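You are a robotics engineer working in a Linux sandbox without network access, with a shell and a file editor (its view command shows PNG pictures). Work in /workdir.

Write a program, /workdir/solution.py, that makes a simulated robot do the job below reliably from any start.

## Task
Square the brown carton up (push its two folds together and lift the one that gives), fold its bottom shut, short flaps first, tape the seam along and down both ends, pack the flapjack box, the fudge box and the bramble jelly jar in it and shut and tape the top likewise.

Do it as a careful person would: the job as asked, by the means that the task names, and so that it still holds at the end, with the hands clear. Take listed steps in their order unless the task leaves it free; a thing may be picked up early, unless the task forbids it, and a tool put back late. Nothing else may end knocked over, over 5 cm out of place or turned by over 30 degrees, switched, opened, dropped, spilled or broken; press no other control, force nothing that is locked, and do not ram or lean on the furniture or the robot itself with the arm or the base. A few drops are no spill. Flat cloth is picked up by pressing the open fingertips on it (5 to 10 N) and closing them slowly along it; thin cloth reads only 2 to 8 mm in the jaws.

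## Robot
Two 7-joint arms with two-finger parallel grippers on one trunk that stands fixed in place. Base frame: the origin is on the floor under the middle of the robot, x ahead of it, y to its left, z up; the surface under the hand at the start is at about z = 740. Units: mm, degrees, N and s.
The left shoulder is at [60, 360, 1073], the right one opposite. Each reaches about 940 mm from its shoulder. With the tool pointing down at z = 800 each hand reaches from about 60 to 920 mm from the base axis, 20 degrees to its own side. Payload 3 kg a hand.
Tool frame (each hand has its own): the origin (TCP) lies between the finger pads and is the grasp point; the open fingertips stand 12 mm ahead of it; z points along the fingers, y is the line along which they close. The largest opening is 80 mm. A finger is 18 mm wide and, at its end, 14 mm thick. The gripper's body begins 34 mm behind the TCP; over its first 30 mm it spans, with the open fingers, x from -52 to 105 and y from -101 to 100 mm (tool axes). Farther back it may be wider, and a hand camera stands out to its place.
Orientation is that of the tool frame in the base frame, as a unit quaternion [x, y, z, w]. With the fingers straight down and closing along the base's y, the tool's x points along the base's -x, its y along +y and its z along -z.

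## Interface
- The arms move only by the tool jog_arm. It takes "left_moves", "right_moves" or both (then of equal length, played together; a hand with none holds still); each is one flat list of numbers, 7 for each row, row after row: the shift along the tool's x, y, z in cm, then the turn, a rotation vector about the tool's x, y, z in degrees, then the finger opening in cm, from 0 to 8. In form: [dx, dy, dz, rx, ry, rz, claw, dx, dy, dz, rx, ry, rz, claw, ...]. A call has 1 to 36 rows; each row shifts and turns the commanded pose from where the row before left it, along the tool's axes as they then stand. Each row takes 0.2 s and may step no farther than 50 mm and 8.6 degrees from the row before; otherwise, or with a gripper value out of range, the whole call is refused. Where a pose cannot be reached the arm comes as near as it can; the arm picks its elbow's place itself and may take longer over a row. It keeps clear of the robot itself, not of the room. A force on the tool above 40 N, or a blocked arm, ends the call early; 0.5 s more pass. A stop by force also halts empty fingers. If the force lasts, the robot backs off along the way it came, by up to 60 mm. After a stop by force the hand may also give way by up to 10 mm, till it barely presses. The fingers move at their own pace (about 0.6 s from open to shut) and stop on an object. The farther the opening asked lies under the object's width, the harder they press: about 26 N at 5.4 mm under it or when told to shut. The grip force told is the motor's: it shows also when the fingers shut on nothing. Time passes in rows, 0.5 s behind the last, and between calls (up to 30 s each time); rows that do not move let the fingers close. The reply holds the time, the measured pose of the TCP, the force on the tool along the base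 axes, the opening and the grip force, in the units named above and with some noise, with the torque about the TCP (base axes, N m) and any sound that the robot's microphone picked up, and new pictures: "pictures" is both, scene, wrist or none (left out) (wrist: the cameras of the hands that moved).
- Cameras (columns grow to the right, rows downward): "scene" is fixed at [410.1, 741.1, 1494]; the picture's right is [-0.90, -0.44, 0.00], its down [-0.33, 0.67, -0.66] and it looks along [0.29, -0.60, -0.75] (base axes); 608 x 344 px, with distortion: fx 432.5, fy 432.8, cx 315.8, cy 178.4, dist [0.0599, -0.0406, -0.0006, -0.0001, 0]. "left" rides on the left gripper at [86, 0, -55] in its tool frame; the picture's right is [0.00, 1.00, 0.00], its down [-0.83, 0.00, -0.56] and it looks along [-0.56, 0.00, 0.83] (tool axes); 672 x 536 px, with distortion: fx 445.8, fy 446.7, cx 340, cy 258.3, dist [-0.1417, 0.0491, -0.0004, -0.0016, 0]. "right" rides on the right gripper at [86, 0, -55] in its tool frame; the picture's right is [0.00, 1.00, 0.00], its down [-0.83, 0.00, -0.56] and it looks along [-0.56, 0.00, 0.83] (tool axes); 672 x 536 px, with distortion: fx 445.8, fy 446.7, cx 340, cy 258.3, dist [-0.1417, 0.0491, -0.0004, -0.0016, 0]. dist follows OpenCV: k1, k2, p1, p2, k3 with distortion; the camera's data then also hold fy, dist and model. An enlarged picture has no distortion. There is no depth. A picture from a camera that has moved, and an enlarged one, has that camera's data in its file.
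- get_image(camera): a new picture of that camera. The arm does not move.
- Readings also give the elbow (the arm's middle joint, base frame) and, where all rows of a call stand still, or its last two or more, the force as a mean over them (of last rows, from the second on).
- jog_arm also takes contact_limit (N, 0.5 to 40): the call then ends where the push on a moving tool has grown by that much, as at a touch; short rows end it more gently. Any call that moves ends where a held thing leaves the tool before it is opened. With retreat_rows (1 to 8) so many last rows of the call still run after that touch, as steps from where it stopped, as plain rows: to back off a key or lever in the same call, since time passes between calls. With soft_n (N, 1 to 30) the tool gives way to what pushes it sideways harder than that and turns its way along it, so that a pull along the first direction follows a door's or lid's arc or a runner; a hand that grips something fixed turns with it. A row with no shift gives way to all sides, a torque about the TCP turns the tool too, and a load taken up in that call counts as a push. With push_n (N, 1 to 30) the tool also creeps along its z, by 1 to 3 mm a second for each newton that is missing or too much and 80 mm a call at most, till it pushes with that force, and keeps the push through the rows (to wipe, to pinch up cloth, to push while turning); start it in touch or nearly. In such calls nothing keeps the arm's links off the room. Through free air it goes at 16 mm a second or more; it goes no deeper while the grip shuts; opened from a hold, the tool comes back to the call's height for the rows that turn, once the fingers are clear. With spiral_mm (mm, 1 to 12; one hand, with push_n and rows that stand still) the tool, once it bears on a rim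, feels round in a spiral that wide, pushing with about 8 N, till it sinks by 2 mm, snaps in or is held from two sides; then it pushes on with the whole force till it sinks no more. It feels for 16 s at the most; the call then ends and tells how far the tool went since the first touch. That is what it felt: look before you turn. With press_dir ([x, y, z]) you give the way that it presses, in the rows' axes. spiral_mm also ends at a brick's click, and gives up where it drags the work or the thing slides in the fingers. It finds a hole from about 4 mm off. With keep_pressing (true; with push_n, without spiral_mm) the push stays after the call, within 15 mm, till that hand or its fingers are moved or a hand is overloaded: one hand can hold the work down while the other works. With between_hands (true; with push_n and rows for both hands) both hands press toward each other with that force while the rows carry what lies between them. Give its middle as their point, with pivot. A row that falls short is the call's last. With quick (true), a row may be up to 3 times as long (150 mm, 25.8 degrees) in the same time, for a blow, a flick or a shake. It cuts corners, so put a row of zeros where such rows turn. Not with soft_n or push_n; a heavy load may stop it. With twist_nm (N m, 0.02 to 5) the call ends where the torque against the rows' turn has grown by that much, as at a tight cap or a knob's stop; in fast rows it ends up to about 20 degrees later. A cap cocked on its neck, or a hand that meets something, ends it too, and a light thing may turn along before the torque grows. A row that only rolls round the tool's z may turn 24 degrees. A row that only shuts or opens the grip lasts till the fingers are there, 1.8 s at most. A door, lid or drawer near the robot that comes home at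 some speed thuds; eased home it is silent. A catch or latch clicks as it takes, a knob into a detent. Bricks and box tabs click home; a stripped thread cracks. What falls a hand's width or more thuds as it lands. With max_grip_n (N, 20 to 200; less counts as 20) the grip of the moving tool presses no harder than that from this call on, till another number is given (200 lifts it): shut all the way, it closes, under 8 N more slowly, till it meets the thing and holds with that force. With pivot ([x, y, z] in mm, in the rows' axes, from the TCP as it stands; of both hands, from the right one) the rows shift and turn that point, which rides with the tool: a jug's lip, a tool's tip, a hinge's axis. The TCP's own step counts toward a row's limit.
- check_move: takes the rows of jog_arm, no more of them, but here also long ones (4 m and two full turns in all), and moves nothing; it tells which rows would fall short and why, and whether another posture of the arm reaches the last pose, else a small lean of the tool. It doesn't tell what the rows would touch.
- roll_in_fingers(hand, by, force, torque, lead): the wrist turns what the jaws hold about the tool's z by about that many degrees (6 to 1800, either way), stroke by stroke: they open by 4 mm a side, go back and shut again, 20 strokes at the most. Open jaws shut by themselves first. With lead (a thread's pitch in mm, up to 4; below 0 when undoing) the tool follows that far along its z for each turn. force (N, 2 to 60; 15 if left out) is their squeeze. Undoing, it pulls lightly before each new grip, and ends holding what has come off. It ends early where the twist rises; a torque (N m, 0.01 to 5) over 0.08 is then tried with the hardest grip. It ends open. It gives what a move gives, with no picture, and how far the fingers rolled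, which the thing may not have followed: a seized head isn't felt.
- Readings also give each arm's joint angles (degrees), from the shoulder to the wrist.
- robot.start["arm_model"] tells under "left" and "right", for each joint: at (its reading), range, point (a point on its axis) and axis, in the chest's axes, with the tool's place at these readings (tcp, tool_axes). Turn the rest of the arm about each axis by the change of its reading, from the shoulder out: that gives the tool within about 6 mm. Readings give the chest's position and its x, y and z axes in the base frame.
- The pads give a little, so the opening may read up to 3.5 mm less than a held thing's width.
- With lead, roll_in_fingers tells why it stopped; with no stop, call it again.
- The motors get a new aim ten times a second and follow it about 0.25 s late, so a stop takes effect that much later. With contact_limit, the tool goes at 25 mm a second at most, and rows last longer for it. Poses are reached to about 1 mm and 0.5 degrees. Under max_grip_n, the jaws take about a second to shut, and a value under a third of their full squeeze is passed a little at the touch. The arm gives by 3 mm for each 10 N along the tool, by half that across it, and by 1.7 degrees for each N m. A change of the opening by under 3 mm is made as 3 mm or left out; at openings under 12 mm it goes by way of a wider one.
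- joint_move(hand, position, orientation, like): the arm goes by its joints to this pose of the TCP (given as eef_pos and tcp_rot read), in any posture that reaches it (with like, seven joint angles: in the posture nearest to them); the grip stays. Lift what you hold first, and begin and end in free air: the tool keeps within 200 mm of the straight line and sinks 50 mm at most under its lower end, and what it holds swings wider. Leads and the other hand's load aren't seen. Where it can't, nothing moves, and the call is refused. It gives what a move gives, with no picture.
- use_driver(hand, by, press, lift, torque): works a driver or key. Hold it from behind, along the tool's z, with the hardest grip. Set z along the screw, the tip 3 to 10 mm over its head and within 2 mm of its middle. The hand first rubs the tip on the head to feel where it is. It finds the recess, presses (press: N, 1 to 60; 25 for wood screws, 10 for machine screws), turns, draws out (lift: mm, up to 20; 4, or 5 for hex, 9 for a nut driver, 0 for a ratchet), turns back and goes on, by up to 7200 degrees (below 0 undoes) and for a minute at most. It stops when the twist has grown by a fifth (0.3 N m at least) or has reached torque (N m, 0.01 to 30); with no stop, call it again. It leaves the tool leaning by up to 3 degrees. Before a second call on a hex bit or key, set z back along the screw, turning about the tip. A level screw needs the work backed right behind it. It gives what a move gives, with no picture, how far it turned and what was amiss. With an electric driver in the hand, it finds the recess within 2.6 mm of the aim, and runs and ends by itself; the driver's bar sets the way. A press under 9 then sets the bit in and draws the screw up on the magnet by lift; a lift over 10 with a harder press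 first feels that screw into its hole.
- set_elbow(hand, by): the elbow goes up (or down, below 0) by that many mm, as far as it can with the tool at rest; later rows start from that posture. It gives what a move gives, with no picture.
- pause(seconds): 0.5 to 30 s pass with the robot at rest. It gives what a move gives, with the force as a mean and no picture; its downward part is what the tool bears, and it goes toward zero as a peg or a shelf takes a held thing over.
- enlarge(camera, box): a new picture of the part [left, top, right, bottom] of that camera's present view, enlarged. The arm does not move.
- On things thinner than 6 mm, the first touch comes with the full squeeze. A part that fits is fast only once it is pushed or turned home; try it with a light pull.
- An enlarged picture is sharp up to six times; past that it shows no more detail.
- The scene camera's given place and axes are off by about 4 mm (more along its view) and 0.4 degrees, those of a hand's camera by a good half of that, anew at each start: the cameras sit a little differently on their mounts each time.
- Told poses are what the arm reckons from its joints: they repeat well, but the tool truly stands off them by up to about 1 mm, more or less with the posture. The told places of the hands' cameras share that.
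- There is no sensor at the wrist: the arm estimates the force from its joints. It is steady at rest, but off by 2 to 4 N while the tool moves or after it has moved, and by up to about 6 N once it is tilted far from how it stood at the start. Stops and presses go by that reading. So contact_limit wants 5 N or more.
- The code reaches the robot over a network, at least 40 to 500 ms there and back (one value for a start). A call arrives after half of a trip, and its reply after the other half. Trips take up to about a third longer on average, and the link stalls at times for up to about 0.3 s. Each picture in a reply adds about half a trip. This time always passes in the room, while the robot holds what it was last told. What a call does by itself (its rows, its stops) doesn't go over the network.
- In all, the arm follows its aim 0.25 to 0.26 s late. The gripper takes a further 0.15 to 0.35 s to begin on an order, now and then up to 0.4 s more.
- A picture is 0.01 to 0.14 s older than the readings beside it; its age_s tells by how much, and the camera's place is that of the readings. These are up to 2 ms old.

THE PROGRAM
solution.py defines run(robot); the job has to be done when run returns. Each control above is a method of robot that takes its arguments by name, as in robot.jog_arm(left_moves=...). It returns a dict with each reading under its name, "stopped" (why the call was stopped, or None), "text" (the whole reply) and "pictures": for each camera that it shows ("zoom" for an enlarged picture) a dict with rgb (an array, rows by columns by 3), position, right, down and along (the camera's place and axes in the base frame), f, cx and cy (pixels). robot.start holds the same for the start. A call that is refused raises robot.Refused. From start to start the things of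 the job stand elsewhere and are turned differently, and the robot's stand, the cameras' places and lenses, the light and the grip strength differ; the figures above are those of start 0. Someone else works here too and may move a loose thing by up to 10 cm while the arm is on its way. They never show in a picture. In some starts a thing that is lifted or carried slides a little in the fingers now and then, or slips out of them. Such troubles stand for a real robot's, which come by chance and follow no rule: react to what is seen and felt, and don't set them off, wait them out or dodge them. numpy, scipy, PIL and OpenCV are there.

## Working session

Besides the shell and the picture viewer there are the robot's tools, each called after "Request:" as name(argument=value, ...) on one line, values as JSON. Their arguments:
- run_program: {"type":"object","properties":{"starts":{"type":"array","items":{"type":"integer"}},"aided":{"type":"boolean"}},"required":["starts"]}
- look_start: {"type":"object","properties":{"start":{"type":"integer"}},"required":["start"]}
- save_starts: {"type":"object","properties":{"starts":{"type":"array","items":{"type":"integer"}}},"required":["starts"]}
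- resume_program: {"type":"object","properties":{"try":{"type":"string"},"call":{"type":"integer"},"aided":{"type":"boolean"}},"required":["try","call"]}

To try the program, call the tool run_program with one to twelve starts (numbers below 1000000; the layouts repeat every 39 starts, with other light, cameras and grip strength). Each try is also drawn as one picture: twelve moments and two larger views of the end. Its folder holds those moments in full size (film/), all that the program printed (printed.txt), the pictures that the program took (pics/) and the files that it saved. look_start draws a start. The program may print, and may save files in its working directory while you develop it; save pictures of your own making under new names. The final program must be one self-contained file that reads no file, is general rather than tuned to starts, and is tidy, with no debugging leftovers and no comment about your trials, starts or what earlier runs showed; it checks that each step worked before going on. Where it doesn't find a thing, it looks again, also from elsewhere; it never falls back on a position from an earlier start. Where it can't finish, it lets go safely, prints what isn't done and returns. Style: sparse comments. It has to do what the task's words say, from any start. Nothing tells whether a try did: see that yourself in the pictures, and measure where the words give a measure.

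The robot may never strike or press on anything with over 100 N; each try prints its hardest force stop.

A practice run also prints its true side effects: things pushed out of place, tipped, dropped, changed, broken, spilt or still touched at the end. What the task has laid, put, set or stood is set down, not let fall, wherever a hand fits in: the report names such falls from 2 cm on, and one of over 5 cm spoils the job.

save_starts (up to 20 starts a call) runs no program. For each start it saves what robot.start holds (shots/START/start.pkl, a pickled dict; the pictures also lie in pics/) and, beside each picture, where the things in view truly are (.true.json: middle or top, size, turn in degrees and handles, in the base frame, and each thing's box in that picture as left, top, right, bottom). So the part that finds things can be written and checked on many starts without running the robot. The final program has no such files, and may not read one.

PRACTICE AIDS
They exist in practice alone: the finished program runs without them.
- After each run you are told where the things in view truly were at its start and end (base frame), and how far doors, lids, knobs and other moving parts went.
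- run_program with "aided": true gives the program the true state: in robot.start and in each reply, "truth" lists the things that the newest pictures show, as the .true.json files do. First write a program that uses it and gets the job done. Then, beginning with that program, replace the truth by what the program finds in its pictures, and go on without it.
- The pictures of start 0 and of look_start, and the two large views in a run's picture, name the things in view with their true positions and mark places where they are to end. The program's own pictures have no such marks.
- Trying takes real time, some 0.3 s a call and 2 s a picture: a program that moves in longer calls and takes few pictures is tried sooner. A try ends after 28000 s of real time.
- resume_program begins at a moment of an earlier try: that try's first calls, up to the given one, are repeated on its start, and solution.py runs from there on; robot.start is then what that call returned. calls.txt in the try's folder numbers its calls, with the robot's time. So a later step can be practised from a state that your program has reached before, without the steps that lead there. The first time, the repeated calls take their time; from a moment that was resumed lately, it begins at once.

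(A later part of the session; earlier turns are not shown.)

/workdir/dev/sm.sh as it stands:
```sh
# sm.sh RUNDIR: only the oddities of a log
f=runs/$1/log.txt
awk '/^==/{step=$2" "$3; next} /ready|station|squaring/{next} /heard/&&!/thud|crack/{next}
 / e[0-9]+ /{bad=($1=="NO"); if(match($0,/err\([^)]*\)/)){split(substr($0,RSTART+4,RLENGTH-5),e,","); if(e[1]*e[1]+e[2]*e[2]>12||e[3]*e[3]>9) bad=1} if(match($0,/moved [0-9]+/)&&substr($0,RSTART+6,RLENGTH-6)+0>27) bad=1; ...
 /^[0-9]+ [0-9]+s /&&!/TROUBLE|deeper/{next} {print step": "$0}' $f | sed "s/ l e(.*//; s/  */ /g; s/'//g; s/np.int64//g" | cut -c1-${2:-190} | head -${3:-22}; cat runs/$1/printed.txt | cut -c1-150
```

Request:
run_program(starts=[117,123,126,127,130,136,138,143,144,149,152,154], aided=true)

```text
start 117: the program ran to its end; ended at 596 s after 266 calls; force stops 0; side effects: none; picture: runs/060_start117/film.png
truly, at the start (base frame, mm): brown carton middle [575.0, 116.0, 754.0], turned -89.0 degrees; flapjack box middle [686.0, 405.0, 772.0], turned -178.0 degrees; brown carton inside top [530.0, 115.0, 835.0], turned -89.0 degrees; fudge box middle [464.0, 384.0, 770.0], turned -12.0 degrees; bramble jelly jar middle [476.0, 290.0, 783.0], turned -123.0 degrees; brown carton back wall middle [577.0, -44.0, 763.0], turned to 178.0 degrees (shut 90.0, open 0.0); brown carton back top flap middle [668.0, -43.0, 763.0], turned to 0.0 degrees (shut 90.0, open 0.0); brown carton back bottom flap middle [486.0, -46.0, 763.0], turned to 0.0 degrees (shut 90.0, open 0.0); packing board middle [576.0, 16.0, 746.0], turned -89.0 degrees; brown carton left wall middle [574.0, 151.0, 760.0], turned to 2.0 degrees (shut 90.0, open 0.0); brown carton front top flap middle [666.0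, 117.0, 754.0], turned to 0.0 degrees (shut 90.0, open 0.0); brown carton front bottom flap middle [483.0, 114.0, 754.0], turned to 0.0 degrees (shut 90.0, open 0.0); brown carton left bottom flap middle [487.0, 150.0, 760.0], turned to 0.0 degrees (shut 90.0, open 0.0); brown carton left top flap middle [662.0, 152.0, 760.0], turned to 0.0 degrees (shut 90.0, open 0.0); blue tape gun middle [584.0, -287.0, 781.0], turned 6.0 degrees
truly, at the end (base frame, mm): brown carton middle [563.0, 104.0, 804.0], turned -17.0 degrees; flapjack box middle [538.0, 33.0, 776.0], turned 72.0 degrees; fudge box middle [464.0, 384.0, 770.0], turned -12.0 degrees; bramble jelly jar middle [476.0, 290.0, 783.0], turned -123.0 degrees; brown carton back top flap middle [506.0, -87.0, 876.0], turned to -59.1 degrees (shut 90.0, open 0.0); blue tape gun middle [584.0, -286.0, 781.0], turned 6.0 degrees; brown carton front top flap middle [574.0, 136.0, 877.0], turned to -58.0 degrees (shut 90.0, open 0.0); brown carton back wall middle [516.0, -53.0, 804.0], turned to 90.8 degrees (shut 90.0, open 0.0); brown carton right top flap middle [651.0, -10.0, 892.0], turned to 0.2 degrees (shut 90.0, open 0.0); brown carton left top flap middle [428.0, 60.0, 892.0], turned to 0.1 degrees (shut 90.0, open 0.0)
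truly, parts that move: brown carton back wall turns from 90 (shut) to 0 (open) degrees: 178 at the start, 47.1 to 178 on the way, 90.8 at the end; brown carton back top flap turns from 90 (shut) to 0 (open) degrees: 0 at the start, -103.8 to 1.7 on the way, -59.1 at the end; brown carton back bottom flap turns from 90 (shut) to 0 (open) degrees: 0 at the start, -106.1 to 91 on the way, 90 at the end; brown carton left wall turns from 90 (shut) to 0 (open) degrees: 2 at the start, 2 to 132.9 on the way, 89.2 at the end; brown carton front top flap turns from 90 (shut) to 0 (open) degrees: 0 at the start, -102.1 to 1.5 on the way, -58 at the end; brown carton front bottom flap turns from 90 (shut) to 0 (open) degrees: 0 at the start, -105.6 to 90.3 on the way, 90.1 at the end; brown carton left bottom flap turns from 90 (shut) to 0 (open) degrees: 0 at the start, 0 to 110.3 on the way, 89.8 at the end; brown carton left top flap turns from 90 (shut) to 0 (open) degrees: 0 at the start, 0 to 0.1 on the way, 0.1 at the end
Stopped: the left arm found no way to its next move. Not done: pack the fudge box, pack the bramble jelly jar, fold the top shut, tape the top.

start 123: the program ran to its end; ended at 836 s after 334 calls; force stops 0; side effects: none; picture: runs/060_start123/film.png
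truly, at the start (base frame, mm): brown carton middle [636.0, 168.0, 754.0], turned -99.0 degrees; flapjack box middle [664.0, 380.0, 772.0], turned 147.0 degrees; brown carton inside top [592.0, 175.0, 835.0], turned -99.0 degrees; fudge box middle [522.0, 378.0, 770.0], turned -21.0 degrees; bramble jelly jar middle [775.0, 389.0, 783.0], turned 27.0 degrees; brown carton back bottom flap middle [522.0, 24.0, 763.0], turned to 0.0 degrees (shut 90.0, open 0.0); brown carton back wall middle [612.0, 10.0, 763.0], turned to 178.0 degrees (shut 90.0, open 0.0); packing board middle [632.0, 17.0, 746.0], turned -91.0 degrees; brown carton back top flap middle [702.0, -3.0, 763.0], turned to 0.0 degrees (shut 90.0, open 0.0); brown carton front bottom flap middle [546.0, 182.0, 754.0], turned to 0.0 degrees (shut 90.0, open 0.0); brown carton left bottom flap middle [555.0, 216.0, 760.0], turned to 0.0 degrees (shut 90.0, open 0.0); brown carton left wall middle [641.0, 203.0, 760.0], turned to 2.0 degrees (shut 90.0, open 0.0); brown carton front top flap middle [726.0, 155.0, 754.0], turned to 0.0 degrees (shut 90.0, open 0.0); brown carton left top flap middle [728.0, 190.0, 760.0], turned to 0.0 degrees (shut 90.0, open 0.0); blue tape gun middle [631.0, -285.0, 781.0], turned 4.0 degrees
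truly, at the end (base frame, mm): brown carton middle [595.0, 108.0, 804.0], turned -18.0 degrees; brown carton back top flap middle [561.0, -10.0, 855.0], turned to 90.0 degrees (shut 90.0, open 0.0); brown carton back wall middle [548.0, -49.0, 804.0], turned to 91.5 degrees (shut 90.0, open 0.0); brown carton left top flap middle [500.0, 54.0, 851.0], turned to 89.8 degrees (shut 90.0, open 0.0); blue tape gun middle [631.0, -275.0, 781.0], turned 4.0 degrees; brown carton right top flap middle [644.0, 5.0, 851.0], turned to 89.8 degrees (shut 90.0, open 0.0); brown carton front top flap middle [583.0, 69.0, 855.0], turned to 90.1 degrees (shut 90.0, open 0.0); brown carton left wall middle [461.0, 66.0, 804.0], turned to 88.5 degrees (shut 90.0, open 0.0); brown carton back bottom flap middle [561.0, -10.0, 754.0], turned to 90.0 degrees (shut 90.0, open 0.0); brown carton right wall middle [683.0, -7.0, 804.0], turned to 88.5 degrees (shut 90.0, open 0.0); brown carton left bottom flap middle [500.0, 54.0, 757.0], turned to 89.7 degrees (shut 90.0, open 0.0)
truly, parts that move: brown carton back bottom flap turns from 90 (shut) to 0 (open) degrees: 0 at the start, -107 to 90.9 on the way, 90 at the end; brown carton back wall turns from 90 (shut) to 0 (open) degrees: 178 at the start, 47.7 to 178 on the way, 91.5 at the end; brown carton back top flap turns from 90 (shut) to 0 (open) degrees: 0 at the start, -105.1 to 90.1 on the way, 90 at the end; brown carton front bottom flap turns from 90 (shut) to 0 (open) degrees: 0 at the start, -104.7 to 90.3 on the way, 90 at the end; brown carton left bottom flap turns from 90 (shut) to 0 (open) degrees: 0 at the start, 0 to 111.3 on the way, 89.7 at the end; brown carton left wall turns from 90 (shut) to 0 (open) degrees: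 2 at the start, 2 to 132.3 on the way, 88.5 at the end; brown carton front top flap turns from 90 (shut) to 0 (open) degrees: 0 at the start, -101.7 to 90.1 on the way, 90.1 at the end; brown carton left top flap turns from 90 (shut) to 0 (open) degrees: 0 at the start, 0 to 110 on the way, 89.8 at the end

start 126: the program ran to its end; ended at 718 s after 305 calls; force stops 0; side effects: none; picture: runs/060_start126/film.png
truly, at the start (base frame, mm): brown carton middle [682.0, 126.0, 754.0], turned -90.0 degrees; flapjack box middle [704.0, 433.0, 771.0], turned 158.0 degrees; brown carton inside top [637.0, 126.0, 835.0], turned -90.0 degrees; fudge box middle [578.0, 432.0, 769.0], turned -69.0 degrees; bramble jelly jar middle [727.0, 306.0, 783.0], turned 35.0 degrees; brown carton back wall middle [682.0, -34.0, 763.0], turned to 178.0 degrees (shut 90.0, open 0.0); brown carton back bottom flap middle [591.0, -34.0, 763.0], turned to 0.0 degrees (shut 90.0, open 0.0); packing board middle [682.0, 26.0, 746.0], turned -90.0 degrees; brown carton back top flap middle [773.0, -34.0, 763.0], turned to 0.0 degrees (shut 90.0, open 0.0); brown carton front bottom flap middle [591.0, 126.0, 754.0], turned to 0.0 degrees (shut 90.0, open 0.0); brown carton left wall middle [682.0, 161.0, 760.0], turned to 2.0 degrees (shut 90.0, open 0.0); brown carton left bottom flap middle [595.0, 161.0, 760.0], turned to 0.0 degrees (shut 90.0, open 0.0); brown carton front top flap middle [773.0, 126.0, 754.0], turned to 0.0 degrees (shut 90.0, open 0.0); brown carton left top flap middle [769.0, 161.0, 760.0], turned to 0.0 degrees (shut 90.0, open 0.0); blue tape gun middle [686.0, -277.0, 781.0], turned 5.0 degrees
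truly, at the end (base frame, mm): brown carton middle [598.0, 112.0, 804.0], turned -12.0 degrees; brown carton back top flap middle [574.0, -9.0, 855.0], turned to 90.1 degrees (shut 90.0, open 0.0); brown carton back wall middle [565.0, -49.0, 804.0], turned to 90.9 degrees (shut 90.0, open 0.0); brown carton left top flap middle [507.0, 48.0, 851.0], turned to 89.9 degrees (shut 90.0, open 0.0); blue tape gun middle [688.0, -275.0, 781.0], turned 4.0 degrees; brown carton right top flap middle [656.0, 15.0, 851.0], turned to 89.9 degrees (shut 90.0, open 0.0); brown carton left wall middle [467.0, 57.0, 804.0], turned to 89.1 degrees (shut 90.0, open 0.0); brown carton front top flap middle [589.0, 72.0, 855.0], turned to 90.2 degrees (shut 90.0, open 0.0); brown carton back bottom flap middle [574.0, -9.0, 754.0], turned to 90.0 degrees (shut 90.0, open 0.0)
truly, parts that move: brown carton back wall turns from 90 (shut) to 0 (open) degrees: 178 at the start, 47.1 to 178 on the way, 90.9 at the end; brown carton back bottom flap turns from 90 (shut) to 0 (open) degrees: 0 at the start, -105.9 to 90.7 on the way, 90 at the end; brown carton back top flap turns from 90 (shut) to 0 (open) degrees: 0 at the start, -103.8 to 90.2 on the way, 90.1 at the end; brown carton front bottom flap turns from 90 (shut) to 0 (open) degrees: 0 at the start, -106.1 to 90.3 on the way, 90 at the end; brown carton left wall turns from 90 (shut) to 0 (open) degrees: 2 at the start, 2 to 132.9 on the way, 89.1 at the end; brown carton left bottom flap turns from 90 (shut) to 0 (open) degrees: 0 at the start, 0 to 109.5 on the way, 89.7 at the end; brown carton front top flap turns from 90 (shut) to 0 (open) degrees: 0 at the start, -103.4 to 90.2 on the way, 90.2 at the end; brown carton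 left top flap turns from 90 (shut) to 0 (open) degrees: 0 at the start, 0 to 109.9 on the way, 89.9 at the end

start 127: the program ran to its end; ended at 742 s after 357 calls; force stops 0; side effects: none; picture: runs/060_start127/film.png
truly, at the start (base frame, mm): brown carton middle [722.0, 146.0, 754.0], turned -90.0 degrees; flapjack box middle [712.0, 400.0, 772.0], turned 106.0 degrees; brown carton inside top [678.0, 146.0, 835.0], turned -90.0 degrees; fudge box middle [589.0, 321.0, 770.0], turned 131.0 degrees; bramble jelly jar middle [813.0, 306.0, 783.0], turned 58.0 degrees; brown carton back bottom flap middle [630.0, -14.0, 763.0], turned to 0.0 degrees (shut 90.0, open 0.0); brown carton back wall middle [721.0, -14.0, 763.0], turned to 178.0 degrees (shut 90.0, open 0.0); packing board middle [722.0, 46.0, 746.0], turned -90.0 degrees; brown carton back top flap middle [813.0, -14.0, 763.0], turned to 0.0 degrees (shut 90.0, open 0.0); brown carton front bottom flap middle [631.0, 146.0, 754.0], turned to 0.0 degrees (shut 90.0, open 0.0); blue tape gun middle [724.0, -257.0, 781.0], turned 5.0 degrees; brown carton left bottom flap middle [635.0, 181.0, 760.0], turned to 0.0 degrees (shut 90.0, open 0.0); brown carton left wall middle [722.0, 181.0, 760.0], turned to 2.0 degrees (shut 90.0, open 0.0); brown carton front top flap middle [813.0, 146.0, 754.0], turned to 0.0 degrees (shut 90.0, open 0.0); brown carton left top flap middle [810.0, 181.0, 760.0], turned to 0.0 degrees (shut 90.0, open 0.0)
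truly, at the end (base frame, mm): brown carton middle [661.0, 134.0, 804.0], turned -19.0 degrees; brown carton back top flap middle [625.0, 16.0, 855.0], turned to 89.9 degrees (shut 90.0, open 0.0); brown carton back wall middle [612.0, -22.0, 804.0], turned to 91.3 degrees (shut 90.0, open 0.0); fruit bowl middle [450.0, 789.0, 817.0], turned 180.0 degrees; brown carton left top flap middle [565.0, 81.0, 851.0], turned to 89.7 degrees (shut 90.0, open 0.0); blue tape gun middle [715.0, -264.0, 781.0], turned 14.0 degrees
truly, parts that move: brown carton back bottom flap turns from 90 (shut) to 0 (open) degrees: 0 at the start, -105.2 to 90.3 on the way, 90 at the end; brown carton back wall turns from 90 (shut) to 0 (open) degrees: 178 at the start, 46.8 to 178 on the way, 91.3 at the end; brown carton back top flap turns from 90 (shut) to 0 (open) degrees: 0 at the start, -104.2 to 90 on the way, 89.9 at the end; brown carton front bottom flap turns from 90 (shut) to 0 (open) degrees: 0 at the start, -106.5 to 90.3 on the way, 90 at the end; brown carton left bottom flap turns from 90 (shut) to 0 (open) degrees: 0 at the start, 0 to 108.7 on the way, 89.7 at the end; brown carton left wall turns from 90 (shut) to 0 (open) degrees: 2 at the start, 2 to 133.2 on the way, 88.7 at the end; brown carton front top flap turns from 90 (shut) to 0 (open) degrees: 0 at the start, -103.7 to 90 on the way, 90 at the end; brown carton left top flap turns from 90 (shut) to 0 (open) degrees: 0 at the start, 0 to 108 on the way, 89.7 at the end

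start 130: the program ran to its end; ended at 778 s after 314 calls; force stops 0; side effects: none; picture: runs/060_start130/film.png
truly, at the start (base frame, mm): brown carton middle [679.0, 151.0, 754.0], turned -90.0 degrees; flapjack box middle [609.0, 433.0, 772.0], turned 30.0 degrees; brown carton inside top [634.0, 151.0, 835.0], turned -90.0 degrees; fudge box middle [561.0, 316.0, 770.0], turned -77.0 degrees; bramble jelly jar middle [809.0, 404.0, 783.0], turned 106.0 degrees; brown carton back bottom flap middle [588.0, -10.0, 763.0], turned to 0.0 degrees (shut 90.0, open 0.0); brown carton right bottom flap middle [593.0, -45.0, 757.0], turned to -0.0 degrees (shut 90.0, open 0.0); brown carton left bottom flap middle [591.0, 185.0, 760.0], turned to 0.0 degrees (shut 90.0, open 0.0); brown carton front bottom flap middle [587.0, 150.0, 754.0], turned to 0.0 degrees (shut 90.0, open 0.0); brown carton back wall middle [680.0, -9.0, 763.0], turned to 178.0 degrees (shut 90.0, open 0.0)
truly, at the end (base frame, mm): brown carton middle [618.0, 137.0, 804.0], turned -17.0 degrees; brown carton back top flap middle [584.0, 19.0, 855.0], turned to 89.9 degrees (shut 90.0, open 0.0); brown carton back wall middle [571.0, -19.0, 804.0], turned to 90.9 degrees (shut 90.0, open 0.0); brown carton left top flap middle [522.0, 82.0, 851.0], turned to 89.7 degrees (shut 90.0, open 0.0); blue tape gun middle [688.0, -248.0, 781.0], turned 5.0 degrees; brown carton right top flap middle [667.0, 36.0, 851.0], turned to 89.7 degrees (shut 90.0, open 0.0); brown carton left wall middle [483.0, 94.0, 804.0], turned to 89.1 degrees (shut 90.0, open 0.0); brown carton front top flap middle [606.0, 99.0, 855.0], turned to 90.0 degrees (shut 90.0, open 0.0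); brown carton back bottom flap middle [584.0, 19.0, 754.0], turned to 90.0 degrees (shut 90.0, open 0.0)
truly, parts that move: brown carton back bottom flap turns from 90 (shut) to 0 (open) degrees: 0 at the start, -105.5 to 90.4 on the way, 90 at the end; brown carton right bottom flap turns from 90 (shut) to 0 (open) degrees: -0 at the start, -0 to 112.1 on the way, 89.7 at the end; brown carton left bottom flap turns from 90 (shut) to 0 (open) degrees: 0 at the start, 0 to 110.3 on the way, 89.7 at the end; brown carton front bottom flap turns from 90 (shut) to 0 (open) degrees: 0 at the start, -106.3 to 90.3 on the way, 90 at the end; brown carton back wall turns from 90 (shut) to 0 (open) degrees: 178 at the start, 47.1 to 178 on the way, 90.9 at the end; brown carton left wall turns from 90 (shut) to 0 (open) degrees: 2 at the start, 2 to 132.9 on the way, 89.1 at the end; brown carton left top flap turns from 90 (shut) to 0 (open) degrees: 0 at the start, 0 to 109.7 on the way, 89.7 at the end; brown carton front top flap turns from 90 (shut) to 0 (open) degrees: 0 at the start, -101.4 to 90 on the way, 90 at the end

start 136: the program ran to its end; ended at 670 s after 314 calls; force stops 0; side effects: none; picture: runs/060_start136/film.png
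truly, at the start (base frame, mm): brown carton middle [635.0, 145.0, 754.0], turned -90.0 degrees; flapjack box middle [640.0, 361.0, 772.0], turned -110.0 degrees; brown carton inside top [590.0, 145.0, 835.0], turned -90.0 degrees; fudge box middle [528.0, 418.0, 770.0], turned 76.0 degrees; bramble jelly jar middle [742.0, 414.0, 783.0], turned -78.0 degrees; brown carton back wall middle [635.0, -15.0, 763.0], turned to 178.0 degrees (shut 90.0, open 0.0); brown carton back top flap middle [727.0, -15.0, 763.0], turned to 0.0 degrees (shut 90.0, open 0.0); brown carton back bottom flap middle [544.0, -15.0, 763.0], turned to 0.0 degrees (shut 90.0, open 0.0); packing board middle [635.0, 45.0, 746.0], turned -90.0 degrees; blue tape gun middle [640.0, -258.0, 781.0], turned 5.0 degrees; brown carton front top flap middle [726.0, 145.0, 754.0], turned to 0.0 degrees (shut 90.0, open 0.0); brown carton left wall middle [635.0, 180.0, 760.0], turned to 2.0 degrees (shut 90.0, open 0.0); brown carton front bottom flap middle [543.0, 145.0, 754.0], turned to 0.0 degrees (shut 90.0, open 0.0); brown carton left top flap middle [722.0, 180.0, 760.0], turned to 0.0 degrees (shut 90.0, open 0.0); brown carton left bottom flap middle [547.0, 180.0, 760.0], turned to 0.0 degrees (shut 90.0, open 0.0); carton leaflet middle [955.0, 149.0, 873.0], turned -82.0 degrees
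truly, at the end (base frame, mm): brown carton middle [596.0, 133.0, 804.0], turned -17.0 degrees; brown carton back top flap middle [560.0, 16.0, 855.0], turned to 90.0 degrees (shut 90.0, open 0.0); brown carton back wall middle [548.0, -23.0, 804.0], turned to 90.1 degrees (shut 90.0, open 0.0); mandarin middle [389.0, 779.0, 878.0], turned 160.0 degrees; apple middle [324.0, 774.0, 891.0], turned -2.0 degrees; orange middle [330.0, 728.0, 832.0], turned -86.0 degrees; blue tape gun middle [641.0, -255.0, 781.0], turned 6.0 degrees; brown carton left top flap middle [500.0, 78.0, 851.0], turned to 89.7 degrees (shut 90.0, open 0.0); apple middle [398.0, 754.0, 827.0], turned -160.0 degrees; brown carton right top flap middle [645.0, 33.0, 851.0], turned to 89.7 degrees (shut 90.0, open 0.0); brown carton front top flap middle [584.0, 94.0, 855.0], turned to 90.0 degrees (shut 90.0, open 0.0); brown carton left wall middle [461.0, 90.0, 804.0], turned to 89.9 degrees (shut 90.0, open 0.0); fruit bowl middle [350.0, 789.0, 817.0], turned -180.0 degrees; brown carton back bottom flap middle [560.0, 16.0, 754.0], turned to 90.0 degrees (shut 90.0, open 0.0); lemon middle [349.0, 786.0, 807.0], turned 53.0 degrees
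truly, parts that move: brown carton back wall turns from 90 (shut) to 0 (open) degrees: 178 at the start, 46.9 to 178 on the way, 90.1 at the end; brown carton back top flap turns from 90 (shut) to 0 (open) degrees: 0 at the start, -103.9 to 90.1 on the way, 90 at the end; brown carton back bottom flap turns from 90 (shut) to 0 (open) degrees: 0 at the start, -106.3 to 91.1 on the way, 90 at the end; brown carton front top flap turns from 90 (shut) to 0 (open) degrees: 0 at the start, -101.2 to 90.1 on the way, 90 at the end; brown carton left wall turns from 90 (shut) to 0 (open) degrees: 2 at the start, 2 to 133.1 on the way, 89.9 at the end; brown carton front bottom flap turns from 90 (shut) to 0 (open) degrees: 0 at the start, -105.7 to 90.3 on the way, 90 at the end; brown carton left top flap turns from 90 (shut) to 0 (open) degrees: 0 at the start, 0 to 109.5 on the way, 89.7 at the end; brown carton left bottom flap turns from 90 (shut) to 0 (open) degrees: 0 at the start, 0 to 112.4 on the way, 89.7 at the end

start 138: the program ran to its end; ended at 899 s after 417 calls; force stops 0; side effects: none; picture: runs/060_start138/film.png
truly, at the start (base frame, mm): brown carton middle [618.0, -349.0, 754.0], turned -135.0 degrees; flapjack box middle [808.0, -90.0, 767.0], turned 134.0 degrees; brown carton inside top [587.0, -317.0, 835.0], turned -135.0 degrees; fudge box middle [670.0, -126.0, 770.0], turned -71.0 degrees; bramble jelly jar middle [782.0, -305.0, 783.0], turned 130.0 degrees; brown carton back wall middle [504.0, -462.0, 763.0], turned to 178.0 degrees (shut 90.0, open 0.0); brown carton back bottom flap middle [440.0, -397.0, 763.0], turned to 0.0 degrees (shut 90.0, open 0.0); brown carton back top flap middle [569.0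, -527.0, 763.0], turned to 0.0 degrees (shut 90.0, open 0.0); packing board middle [547.0, -419.0, 746.0], turned -135.0 degrees; blue tape gun middle [334.0, -635.0, 781.0], turned -40.0 degrees; brown carton front bottom flap middle [554.0, -284.0, 754.0], turned to 0.0 degrees (shut 90.0, open 0.0); brown carton left wall middle [643.0, -324.0, 760.0], turned to 2.0 degrees (shut 90.0, open 0.0); brown carton front top flap middle [682.0, -414.0, 754.0], turned to 0.0 degrees (shut 90.0, open 0.0); brown carton left bottom flap middle [581.0, -262.0, 760.0], turned to 0.0 degrees (shut 90.0, open 0.0); brown carton left top flap middle [704.0, -387.0, 760.0], turned to 0.0 degrees (shut 90.0, open 0.0)
truly, at the end (base frame, mm): brown carton middle [552.0, -192.0, 804.0], turned -3.0 degrees; blue tape gun middle [335.0, -635.0, 781.0], turned -41.0 degrees; brown carton back top flap middle [547.0, -315.0, 855.0], turned to 89.6 degrees (shut 90.0, open 0.0); brown carton back wall middle [545.0, -356.0, 804.0], turned to 90.7 degrees (shut 90.0, open 0.0); brown carton left top flap middle [472.0, -269.0, 851.0], turned to 89.7 degrees (shut 90.0, open 0.0); packing board middle [547.0, -419.0, 746.0], turned -135.0 degrees; brown carton left wall middle [432.0, -267.0, 804.0], turned to 89.3 degrees (shut 90.0, open 0.0)
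truly, parts that move: brown carton back wall turns from 90 (shut) to 0 (open) degrees: 178 at the start, 47.1 to 178 on the way, 90.7 at the end; brown carton back bottom flap turns from 90 (shut) to 0 (open) degrees: 0 at the start, -106.1 to 91 on the way, 90 at the end; brown carton back top flap turns from 90 (shut) to 0 (open) degrees: 0 at the start, -104.3 to 89.7 on the way, 89.6 at the end; brown carton front bottom flap turns from 90 (shut) to 0 (open) degrees: 0 at the start, -106 to 90.3 on the way, 90 at the end; brown carton left wall turns from 90 (shut) to 0 (open) degrees: 2 at the start, 2 to 132.9 on the way, 89.3 at the end; brown carton front top flap turns from 90 (shut) to 0 (open) degrees: 0 at the start, -103.3 to 89.7 on the way, 89.7 at the end; brown carton left bottom flap turns from 90 (shut) to 0 (open) degrees: 0 at the start, 0 to 111.5 on the way, 89.7 at the end; brown carton left top flap turns from 90 (shut) to 0 (open) degrees: 0 at the start, 0 to 107.9 on the way, 89.7 at the end

start 143: the program ran to its end; ended at 774 s after 317 calls; force stops 0; side effects: none; picture: runs/060_start143/film.png
truly, at the start (base frame, mm): brown carton middle [631.0, 98.0, 754.0], turned -89.0 degrees; flapjack box middle [665.0, 385.0, 772.0], turned -178.0 degrees; brown carton inside top [586.0, 98.0, 835.0], turned -89.0 degrees; fudge box middle [501.0, 385.0, 770.0], turned 49.0 degrees; bramble jelly jar middle [638.0, 304.0, 783.0], turned 115.0 degrees; brown carton back wall middle [633.0, -61.0, 763.0], turned to 178.0 degrees (shut 90.0, open 0.0); brown carton back top flap middle [724.0, -60.0, 763.0], turned to 0.0 degrees (shut 90.0, open 0.0); packing board middle [632.0, -2.0, 746.0], turned -89.0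 degrees; brown carton back bottom flap middle [542.0, -63.0, 763.0], turned to 0.0 degrees (shut 90.0, open 0.0); brown carton front top flap middle [722.0, 100.0, 754.0], turned to 0.0 degrees (shut 90.0, open 0.0); brown carton left wall middle [630.0, 134.0, 760.0], turned to 2.0 degrees (shut 90.0, open 0.0); brown carton left top flap middle [718.0, 135.0, 760.0], turned to 0.0 degrees (shut 90.0, open 0.0); brown carton front bottom flap middle [539.0, 97.0, 754.0], turned to 0.0 degrees (shut 90.0, open 0.0); brown carton left bottom flap middle [543.0, 132.0, 760.0], turned to 0.0 degrees (shut 90.0, open 0.0); blue tape gun middle [640.0, -304.0, 781.0], turned 6.0 degrees; carton leaflet middle [947.0, 244.0, 873.0], turned -83.0 degrees
truly, at the end (base frame, mm): brown carton middle [629.0, 81.0, 804.0], turned -25.0 degrees; brown carton back top flap middle [582.0, -32.0, 855.0], turned to 90.0 degrees (shut 90.0, open 0.0); brown carton back wall middle [565.0, -69.0, 804.0], turned to 92.2 degrees (shut 90.0, open 0.0); brown carton left top flap middle [528.0, 40.0, 851.0], turned to 89.7 degrees (shut 90.0, open 0.0); blue tape gun middle [642.0, -304.0, 781.0], turned 6.0 degrees; brown carton right top flap middle [665.0, -27.0, 851.0], turned to 89.7 degrees (shut 90.0, open 0.0); brown carton front top flap middle [611.0, 45.0, 855.0], turned to 90.0 degrees (shut 90.0, open 0.0); brown carton left wall middle [491.0, 55.0, 804.0], turned to 87.8 degrees (shut 90.0, open 0.0); brown carton back bottom flap middle [582.0, -32.0, 754.0], turned to 90.0 degrees (shut 90.0, open 0.0); brown carton right wall middle [702.0, -43.0, 804.0], turned to 87.8 degrees (shut 90.0, open 0.0); brown carton left bottom flap middle [528.0, 40.0, 757.0], turned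 to 89.7 degrees (shut 90.0, open 0.0)
truly, parts that move: brown carton back wall turns from 90 (shut) to 0 (open) degrees: 178 at the start, 46.7 to 178 on the way, 92.2 at the end; brown carton back top flap turns from 90 (shut) to 0 (open) degrees: 0 at the start, -104.2 to 90.1 on the way, 90 at the end; brown carton back bottom flap turns from 90 (shut) to 0 (open) degrees: 0 at the start, -106.7 to 90.4 on the way, 90 at the end; brown carton front top flap turns from 90 (shut) to 0 (open) degrees: 0 at the start, -103 to 90.1 on the way, 90 at the end; brown carton left wall turns from 90 (shut) to 0 (open) degrees: 2 at the start, 2 to 133.3 on the way, 87.8 at the end; brown carton left top flap turns from 90 (shut) to 0 (open) degrees: 0 at the start, 0 to 109.1 on the way, 89.7 at the end; brown carton front bottom flap turns from 90 (shut) to 0 (open) degrees: 0 at the start, -105.8 to 90.3 on the way, 90 at the end; brown carton left bottom flap turns from 90 (shut) to 0 (open) degrees: 0 at the start, 0 to 110.7 on the way, 89.7 at the end

start 144: the program ran to its end; ended at 698 s after 326 calls; force stops 0; side effects: none; picture: runs/060_start144/film.png
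truly, at the start (base frame, mm): brown carton middle [729.0, 113.0, 754.0], turned -89.0 degrees; flapjack box middle [738.0, 403.0, 772.0], turned -118.0 degrees; brown carton inside top [684.0, 112.0, 835.0], turned -89.0 degrees; fudge box middle [643.0, 374.0, 770.0], turned 86.0 degrees; bramble jelly jar middle [847.0, 402.0, 783.0], turned -48.0 degrees; brown carton back bottom flap middle [640.0, -48.0, 763.0], turned to 0.0 degrees (shut 90.0, open 0.0); brown carton back wall middle [732.0, -47.0, 763.0], turned to 178.0 degrees (shut 90.0, open 0.0); brown carton front bottom flap middle [637.0, 111.0, 754.0], turned to 0.0 degrees (shut 90.0, open 0.0); packing board middle [730.0, 13.0, 746.0], turned -89.0 degrees; brown carton left bottom flap middle [641.0, 147.0, 760.0], turned to 0.0 degrees (shut 90.0, open 0.0); blue tape gun middle [739.0, -290.0, 781.0], turned 6.0 degrees; brown carton back top flap middle [823.0, -45.0, 763.0], turned to 0.0 degrees (shut 90.0, open 0.0); brown carton left wall middle [728.0, 148.0, 760.0], turned to 2.0 degrees (shut 90.0, open 0.0)
truly, at the end (base frame, mm): brown carton middle [681.0, 95.0, 804.0], turned -24.0 degrees; brown carton back top flap middle [637.0, -20.0, 855.0], turned to 90.2 degrees (shut 90.0, open 0.0); brown carton back wall middle [620.0, -57.0, 804.0], turned to 92.4 degrees (shut 90.0, open 0.0); brown carton left top flap middle [582.0, 52.0, 851.0], turned to 89.9 degrees (shut 90.0, open 0.0); brown carton right top flap middle [720.0, -13.0, 851.0], turned to 89.9 degrees (shut 90.0, open 0.0); blue tape gun middle [743.0, -285.0, 781.0], turned 6.0 degrees; brown carton left wall middle [544.0, 67.0, 804.0], turned to 87.6 degrees (shut 90.0, open 0.0)
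truly, parts that move: brown carton back bottom flap turns from 90 (shut) to 0 (open) degrees: 0 at the start, -105.7 to 90.7 on the way, 90 at the end; brown carton back wall turns from 90 (shut) to 0 (open) degrees: 178 at the start, 47.2 to 178 on the way, 92.4 at the end; brown carton front bottom flap turns from 90 (shut) to 0 (open) degrees: 0 at the start, -105.9 to 90.3 on the way, 90 at the end; brown carton left bottom flap turns from 90 (shut) to 0 (open) degrees: 0 at the start, 0 to 109.6 on the way, 89.7 at the end; brown carton back top flap turns from 90 (shut) to 0 (open) degrees: 0 at the start, -104.4 to 90.6 on the way, 90.2 at the end; brown carton left wall turns from 90 (shut) to 0 (open) degrees: 2 at the start, 2 to 132.8 on the way, 87.6 at the end; brown carton left top flap turns from 90 (shut) to 0 (open) degrees: 0 at the start, 0 to 110.1 on the way, 89.9 at the end; brown carton front top flap turns from 90 (shut) to 0 (open) degrees: 0 at the start, -102.4 to 90.3 on the way, 90.2 at the end

start 149: the program ran to its end; ended at 715 s after 336 calls; force stops 0; side effects: none; picture: runs/060_start149/film.png
truly, at the start (base frame, mm): brown carton middle [724.0, 116.0, 754.0], turned -90.0 degrees; flapjack box middle [719.0, 336.0, 772.0], turned -95.0 degrees; brown carton inside top [679.0, 116.0, 835.0], turned -90.0 degrees; fudge box middle [623.0, 357.0, 770.0], turned -40.0 degrees; bramble jelly jar middle [821.0, 273.0, 783.0], turned 100.0 degrees; brown carton back bottom flap middle [632.0, -44.0, 763.0], turned to 0.0 degrees (shut 90.0, open 0.0); brown carton back wall middle [723.0, -44.0, 763.0], turned to 178.0 degrees (shut 90.0, open 0.0); brown carton front bottom flap middle [632.0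, 116.0, 754.0], turned to 0.0 degrees (shut 90.0, open 0.0); brown carton left bottom flap middle [636.0, 151.0, 760.0], turned to 0.0 degrees (shut 90.0, open 0.0); packing board middle [723.0, 16.0, 746.0], turned -90.0 degrees; brown carton left wall middle [724.0, 151.0, 760.0], turned to 2.0 degrees (shut 90.0, open 0.0); brown carton back top flap middle [815.0, -44.0, 763.0], turned to 0.0 degrees (shut 90.0, open 0.0)
truly, at the end (base frame, mm): brown carton middle [665.0, 105.0, 804.0], turned -19.0 degrees; brown carton back top flap middle [629.0, -13.0, 855.0], turned to 89.9 degrees (shut 90.0, open 0.0); brown carton back wall middle [616.0, -51.0, 804.0], turned to 91.7 degrees (shut 90.0, open 0.0); brown carton left top flap middle [569.0, 53.0, 851.0], turned to 89.7 degrees (shut 90.0, open 0.0); blue tape gun middle [728.0, -282.0, 781.0], turned 5.0 degrees; brown carton left wall middle [530.0, 65.0, 804.0], turned to 88.3 degrees (shut 90.0, open 0.0)
truly, parts that move: brown carton back bottom flap turns from 90 (shut) to 0 (open) degrees: 0 at the start, -105.8 to 90.3 on the way, 90 at the end; brown carton back wall turns from 90 (shut) to 0 (open) degrees: 178 at the start, 46.9 to 178 on the way, 91.7 at the end; brown carton front bottom flap turns from 90 (shut) to 0 (open) degrees: 0 at the start, -105.8 to 90.3 on the way, 90 at the end; brown carton left bottom flap turns from 90 (shut) to 0 (open) degrees: 0 at the start, 0 to 109.2 on the way, 89.7 at the end; brown carton left wall turns from 90 (shut) to 0 (open) degrees: 2 at the start, 2 to 133.1 on the way, 88.3 at the end; brown carton back top flap turns from 90 (shut) to 0 (open) degrees: 0 at the start, -104.3 to 90 on the way, 89.9 at the end; brown carton left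 top flap turns from 90 (shut) to 0 (open) degrees: 0 at the start, 0 to 110 on the way, 89.7 at the end; brown carton front top flap turns from 90 (shut) to 0 (open) degrees: 0 at the start, -103.6 to 90 on the way, 90 at the end

start 152: the program ran to its end; ended at 699 s after 326 calls; force stops 0; side effects: none; picture: runs/060_start152/film.png
truly, at the start (base frame, mm): brown carton middle [674.0, 160.0, 754.0], turned -89.0 degrees; flapjack box middle [683.0, 363.0, 772.0], turned -72.0 degrees; brown carton inside top [630.0, 159.0, 835.0], turned -89.0 degrees; fudge box middle [521.0, 446.0, 770.0], turned 71.0 degrees; bramble jelly jar middle [798.0, 320.0, 783.0], turned 112.0 degrees; brown carton back bottom flap middle [585.0, -1.0, 763.0], turned to 0.0 degrees (shut 90.0, open 0.0); brown carton right bottom flap middle [590.0, -36.0, 757.0], turned to -0.0 degrees (shut 90.0, open 0.0); brown carton back wall middle [677.0, 0.0, 763.0], turned to 178.0 degrees (shut 90.0, open 0.0); brown carton left bottom flap middle [586.0, 194.0, 760.0], turned to 0.0 degrees (shut 90.0, open 0.0); packing board middle [676.0, 60.0, 746.0], turned -89.0 degrees; brown carton front bottom flap middle [583.0, 159.0, 754.0], turned to 0.0 degrees (shut 90.0, open 0.0); brown carton back top flap middle [768.0, 2.0, 763.0], turned to 0.0 degrees (shut 90.0, open 0.0); brown carton left wall middle [674.0, 195.0, 760.0], turned to 2.0 degrees (shut 90.0, open 0.0); brown carton front top flap middle [766.0, 161.0, 754.0], turned to 0.0 degrees (shut 90.0, open 0.0); brown carton left top flap middle [761.0, 197.0, 760.0], turned to 0.0 degrees (shut 90.0, open 0.0); blue tape gun middle [684.0, -243.0, 781.0], turned 6.0 degrees
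truly, at the end (base frame, mm): brown carton middle [617.0, 145.0, 804.0], turned -17.0 degrees; brown carton back top flap middle [580.0, 28.0, 855.0], turned to 90.0 degrees (shut 90.0, open 0.0); brown carton back wall middle [568.0, -11.0, 804.0], turned to 90.1 degrees (shut 90.0, open 0.0); brown carton left top flap middle [520.0, 90.0, 851.0], turned to 89.8 degrees (shut 90.0, open 0.0); blue tape gun middle [685.0, -239.0, 781.0], turned 6.0 degrees; brown carton right top flap middle [665.0, 44.0, 851.0], turned to 89.8 degrees (shut 90.0, open 0.0); brown carton left wall middle [481.0, 102.0, 804.0], turned to 89.9 degrees (shut 90.0, open 0.0); brown carton front top flap middle [604.0, 106.0, 855.0], turned to 90.1 degrees (shut 90.0, open 0.0); brown carton back bottom flap middle [580.0, 28.0, 754.0], turned to 90.0 degrees (shut 90.0, open 0.0)
truly, parts that move: brown carton back bottom flap turns from 90 (shut) to 0 (open) degrees: 0 at the start, -106.2 to 91.1 on the way, 90 at the end; brown carton right bottom flap turns from 90 (shut) to 0 (open) degrees: -0 at the start, -0 to 111.6 on the way, 89.7 at the end; brown carton back wall turns from 90 (shut) to 0 (open) degrees: 178 at the start, 47.1 to 178 on the way, 90.1 at the end; brown carton left bottom flap turns from 90 (shut) to 0 (open) degrees: 0 at the start, 0 to 110.4 on the way, 89.7 at the end; brown carton front bottom flap turns from 90 (shut) to 0 (open) degrees: 0 at the start, -105.7 to 90.3 on the way, 90 at the end; brown carton back top flap turns from 90 (shut) to 0 (open) degrees: 0 at the start, -103.3 to 90.1 on the way, 90 at the end; brown carton left wall turns from 90 (shut) to 0 (open) degrees: 2 at the start, 2 to 132.9 on the way, 89.9 at the end; brown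 carton front top flap turns from 90 (shut) to 0 (open) degrees: 0 at the start, -103.2 to 90.1 on the way, 90.1 at the end

start 154: the program ran to its end; ended at 726 s after 307 calls; force stops 0; side effects: none; picture: runs/060_start154/film.png
truly, at the start (base frame, mm): brown carton middle [676.0, 86.0, 754.0], turned -90.0 degrees; flapjack box middle [749.0, 364.0, 772.0], turned -79.0 degrees; brown carton inside top [631.0, 86.0, 835.0], turned -90.0 degrees; fudge box middle [549.0, 373.0, 770.0], turned -118.0 degrees; bramble jelly jar middle [815.0, 241.0, 783.0], turned -46.0 degrees; brown carton back wall middle [677.0, -74.0, 763.0], turned to 178.0 degrees (shut 90.0, open 0.0); brown carton back bottom flap middle [585.0, -74.0, 763.0], turned to 0.0 degrees (shut 90.0, open 0.0); brown carton back top flap middle [768.0, -73.0, 763.0], turned to 0.0 degrees (shut 90.0, open 0.0); packing board middle [676.0, -14.0, 746.0], turned -90.0 degrees; blue tape gun middle [681.0, -317.0, 781.0], turned 5.0 degrees; brown carton left bottom flap middle [588.0, 121.0, 760.0], turned to 0.0 degrees (shut 90.0, open 0.0); brown carton front bottom flap middle [585.0, 86.0, 754.0], turned to 0.0 degrees (shut 90.0, open 0.0); brown carton front top flap middle [767.0, 87.0, 754.0], turned to 0.0 degrees (shut 90.0, open 0.0); brown carton left wall middle [676.0, 121.0, 760.0], turned to 2.0 degrees (shut 90.0, open 0.0); brown carton left top flap middle [763.0, 122.0, 760.0], turned to 0.0 degrees (shut 90.0, open 0.0)
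truly, at the end (base frame, mm): brown carton middle [618.0, 75.0, 804.0], turned -18.0 degrees; brown carton back top flap middle [586.0, -44.0, 855.0], turned to 89.8 degrees (shut 90.0, open 0.0); brown carton back wall middle [574.0, -82.0, 804.0], turned to 92.4 degrees (shut 90.0, open 0.0); brown carton left top flap middle [524.0, 21.0, 851.0], turned to 89.7 degrees (shut 90.0, open 0.0); brown carton right top flap middle [668.0, -28.0, 851.0], turned to 89.7 degrees (shut 90.0, open 0.0); blue tape gun middle [681.0, -312.0, 781.0], turned 6.0 degrees; brown carton front top flap middle [606.0, 37.0, 855.0], turned to 89.9 degrees (shut 90.0, open 0.0); brown carton left wall middle [485.0, 32.0, 804.0], turned to 87.6 degrees (shut 90.0, open 0.0); brown carton back bottom flap middle [586.0, -44.0, 754.0], turned to 90.0 degrees (shut 90.0, open 0.0); brown carton left bottom flap middle [524.0, 21.0, 757.0], turned to 89.7 degrees (shut 90.0, open 0.0); brown carton right wall middle [707.0, -40.0, 804.0], turned to 87.6 degrees (shut 90.0, open 0.0)
truly, parts that move: brown carton back wall turns from 90 (shut) to 0 (open) degrees: 178 at the start, 46.9 to 178 on the way, 92.4 at the end; brown carton back bottom flap turns from 90 (shut) to 0 (open) degrees: 0 at the start, -105.5 to 90.7 on the way, 90 at the end; brown carton back top flap turns from 90 (shut) to 0 (open) degrees: 0 at the start, -104.1 to 89.9 on the way, 89.8 at the end; brown carton left bottom flap turns from 90 (shut) to 0 (open) degrees: 0 at the start, 0 to 110.2 on the way, 89.7 at the end; brown carton front bottom flap turns from 90 (shut) to 0 (open) degrees: 0 at the start, -105.7 to 90.1 on the way, 90 at the end; brown carton front top flap turns from 90 (shut) to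 0 (open) degrees: 0 at the start, -101.2 to 89.9 on the way, 89.9 at the end; brown carton left wall turns from 90 (shut) to 0 (open) degrees: 2 at the start, 2 to 133.1 on the way, 87.6 at the end; brown carton left top flap turns from 90 (shut) to 0 (open) degrees: 0 at the start, 0 to 108.4 on the way, 89.7 at the end
```

```bash
cd /workdir; sh dev/sm.sh 060_start117 170 40; awk '/^==/{s=$2} s>=14' runs/060_start117/log.txt | sed 's/ l e(.*//' | cut -c1-170 | head -50
```

```text
2 make_room: room flapjack box 278
2 make_room: room fudge box 214
2 make_room: room bramble jelly jar 123
3 square_up: astray 15
8 tape: astray 13
8 tape: roller 3 -1
8 tape: 138 350s deeper
8 tape: refused it found no way there; nothing moved
11 make_room: room flapjack box 278
11 make_room: room fudge box 214
11 make_room: room bramble jelly jar 123
14 pack: refused it found no way there; nothing moved
14 pack: refused it found no way there; nothing moved
14 pack: refused it found no way there; nothing moved
14 pack: refused it found no way there; nothing moved
14 pack: refused it found no way there; nothing moved
14 pack: refused it found no way there; nothing moved
14 pack: 226 529s TROUBLE the left arm found no way to its next move
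14 pack: ! 233 swerve left (-112,40,106,149,-53,64,-20) (-130,72,106,169,-81,58,-149) (-146,44,122,171,-60,30,-161) other (17,-28,-10,140,-5,68,4)
14 pack: astray 158
14 pack: refused it found no way there; nothing moved
14 pack: refused it found no way there; nothing moved
14 pack: refused it found no way there; nothing moved
14 pack: refused it found no way there; nothing moved
14 pack: refused it found no way there; nothing moved
14 pack: refused it found no way there; nothing moved
14 pack: 243 556s TROUBLE the left arm found no way to its next move
14 pack: ! 250 swerve left (-112,38,107,150,-51,62,-22) (-131,70,106,169,-81,56,-150) (-146,44,122,171,-60,29,-161) other (17,-28,-10,140,-5,68,4)
14 pack: astray 150
14 pack: refused it found no way there; nothing moved
14 pack: refused it found no way there; nothing moved
14 pack: refused it found no way there; nothing moved
14 pack: astray 12
14 pack: refused it found no way there; nothing moved
14 pack: refused it found no way there; nothing moved
14 pack: refused it found no way there; nothing moved
14 pack: 260 584s TROUBLE the left arm found no way to its next move
14 pack: end call 266 real 1465 s cpu 150
Stopped: the left arm found no way to its next move. Not done: pack the fudge box, pack the bramble jelly jar, fold the top shut, tape the top.
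== 14 pack call 213 real 1320 cpu 144
    ready 0 [1.0] [('l',)]
    215 e43 find fudge box ['0.6 0.96 82'] err(1.0,0.5,0.1)  (0,0,0)
    ready 0 [0.7] [('l', '(-128,82,103,168,-86,68,-148)')]
    refused it found no way there; nothing moved
    refused it found no way there; nothing moved
    refused it found no way there; nothing moved
    ready 0 [1.0] [('l',)]
    ready 2 [-12.37, -10.72, 0.67] [('r',)]
    ready 0 [0.7] [('l', '(-128,82,103,168,-86,68,-148)')]
    refused it found no way there; nothing moved
    refused it found no way there; nothing moved
    refused it found no way there; nothing moved
226 529s TROUBLE the left arm found no way to its next move
    ready 0 [1.0] [('l',)]
    232 e44 find fudge box ['0.6 0.97 84'] err(1.3,0.3,0.1)  (0,0,0)
    ready 0 [0.67] [('l',)]
  ! 233 swerve left (-112,40,106,149,-53,64,-20) (-130,72,106,169,-81,58,-149) (-146,44,122,171,-60,30,-161) other (17,-28,-10,140,-5,68,4)
    astray 158
    ready 0 [0.69] [('l', '(-128,78,104,168,-84,64,-149)')]
    refused it found no way there; nothing moved
    refused it found no way there; nothing moved
    refused it found no way there; nothing moved
    ready 0 [1.0] [('l', '(-138,40,134,141,-29,72,25)')]
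    ready 2 [-12.37, -10.72, 0.67] [('r',)]
    ready 0 [0.7] [('l', '(-127,82,103,168,-86,68,-148)')]
    refused it found no way there; nothing moved
    refused it found no way there; nothing moved
    refused it found no way there; nothing moved
243 556s TROUBLE the left arm found no way to its next move
    ready 0 [1.0] [('l',)]
    249 e45 find fudge box ['0.6 0.96 80'] err(1.2,0.1,0.1)  (0,0,0)
    ready 0 [0.66] [('l',)]
  ! 250 swerve left (-112,38,107,150,-51,62,-22) (-131,70,106,169,-81,56,-150) (-146,44,122,171,-60,29,-161) other (17,-28,-10,140,-5,68,4)
    astray 150
    ready 0 [0.69] [('l', '(-129,78,104,168,-84,64,-149)')]
    refused it found no way there; nothing moved
    refused it found no way there; nothing moved
    refused it found no way there; nothing moved
    ready 0 [1.0] [('l', '(-138,40,134,141,-29,72,25)')]
    astray 12
    ready 2 [-12.37, -10.72, 0.67] [('r',)]
    ready 0 [0.7] [('l', '(-127,82,103,168,-86,68,-148)')]
    refused it found no way there; nothing moved
    refused it found no way there; nothing moved
    refused it found no way there; nothing moved
260 584s TROUBLE the left arm found no way to its next move
    ready 0 [1.0] [('l',)]
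    ready 2 [-12.37, -10.72, 0.67] [('r',)]
end call 266 real 1465 s cpu 150
```

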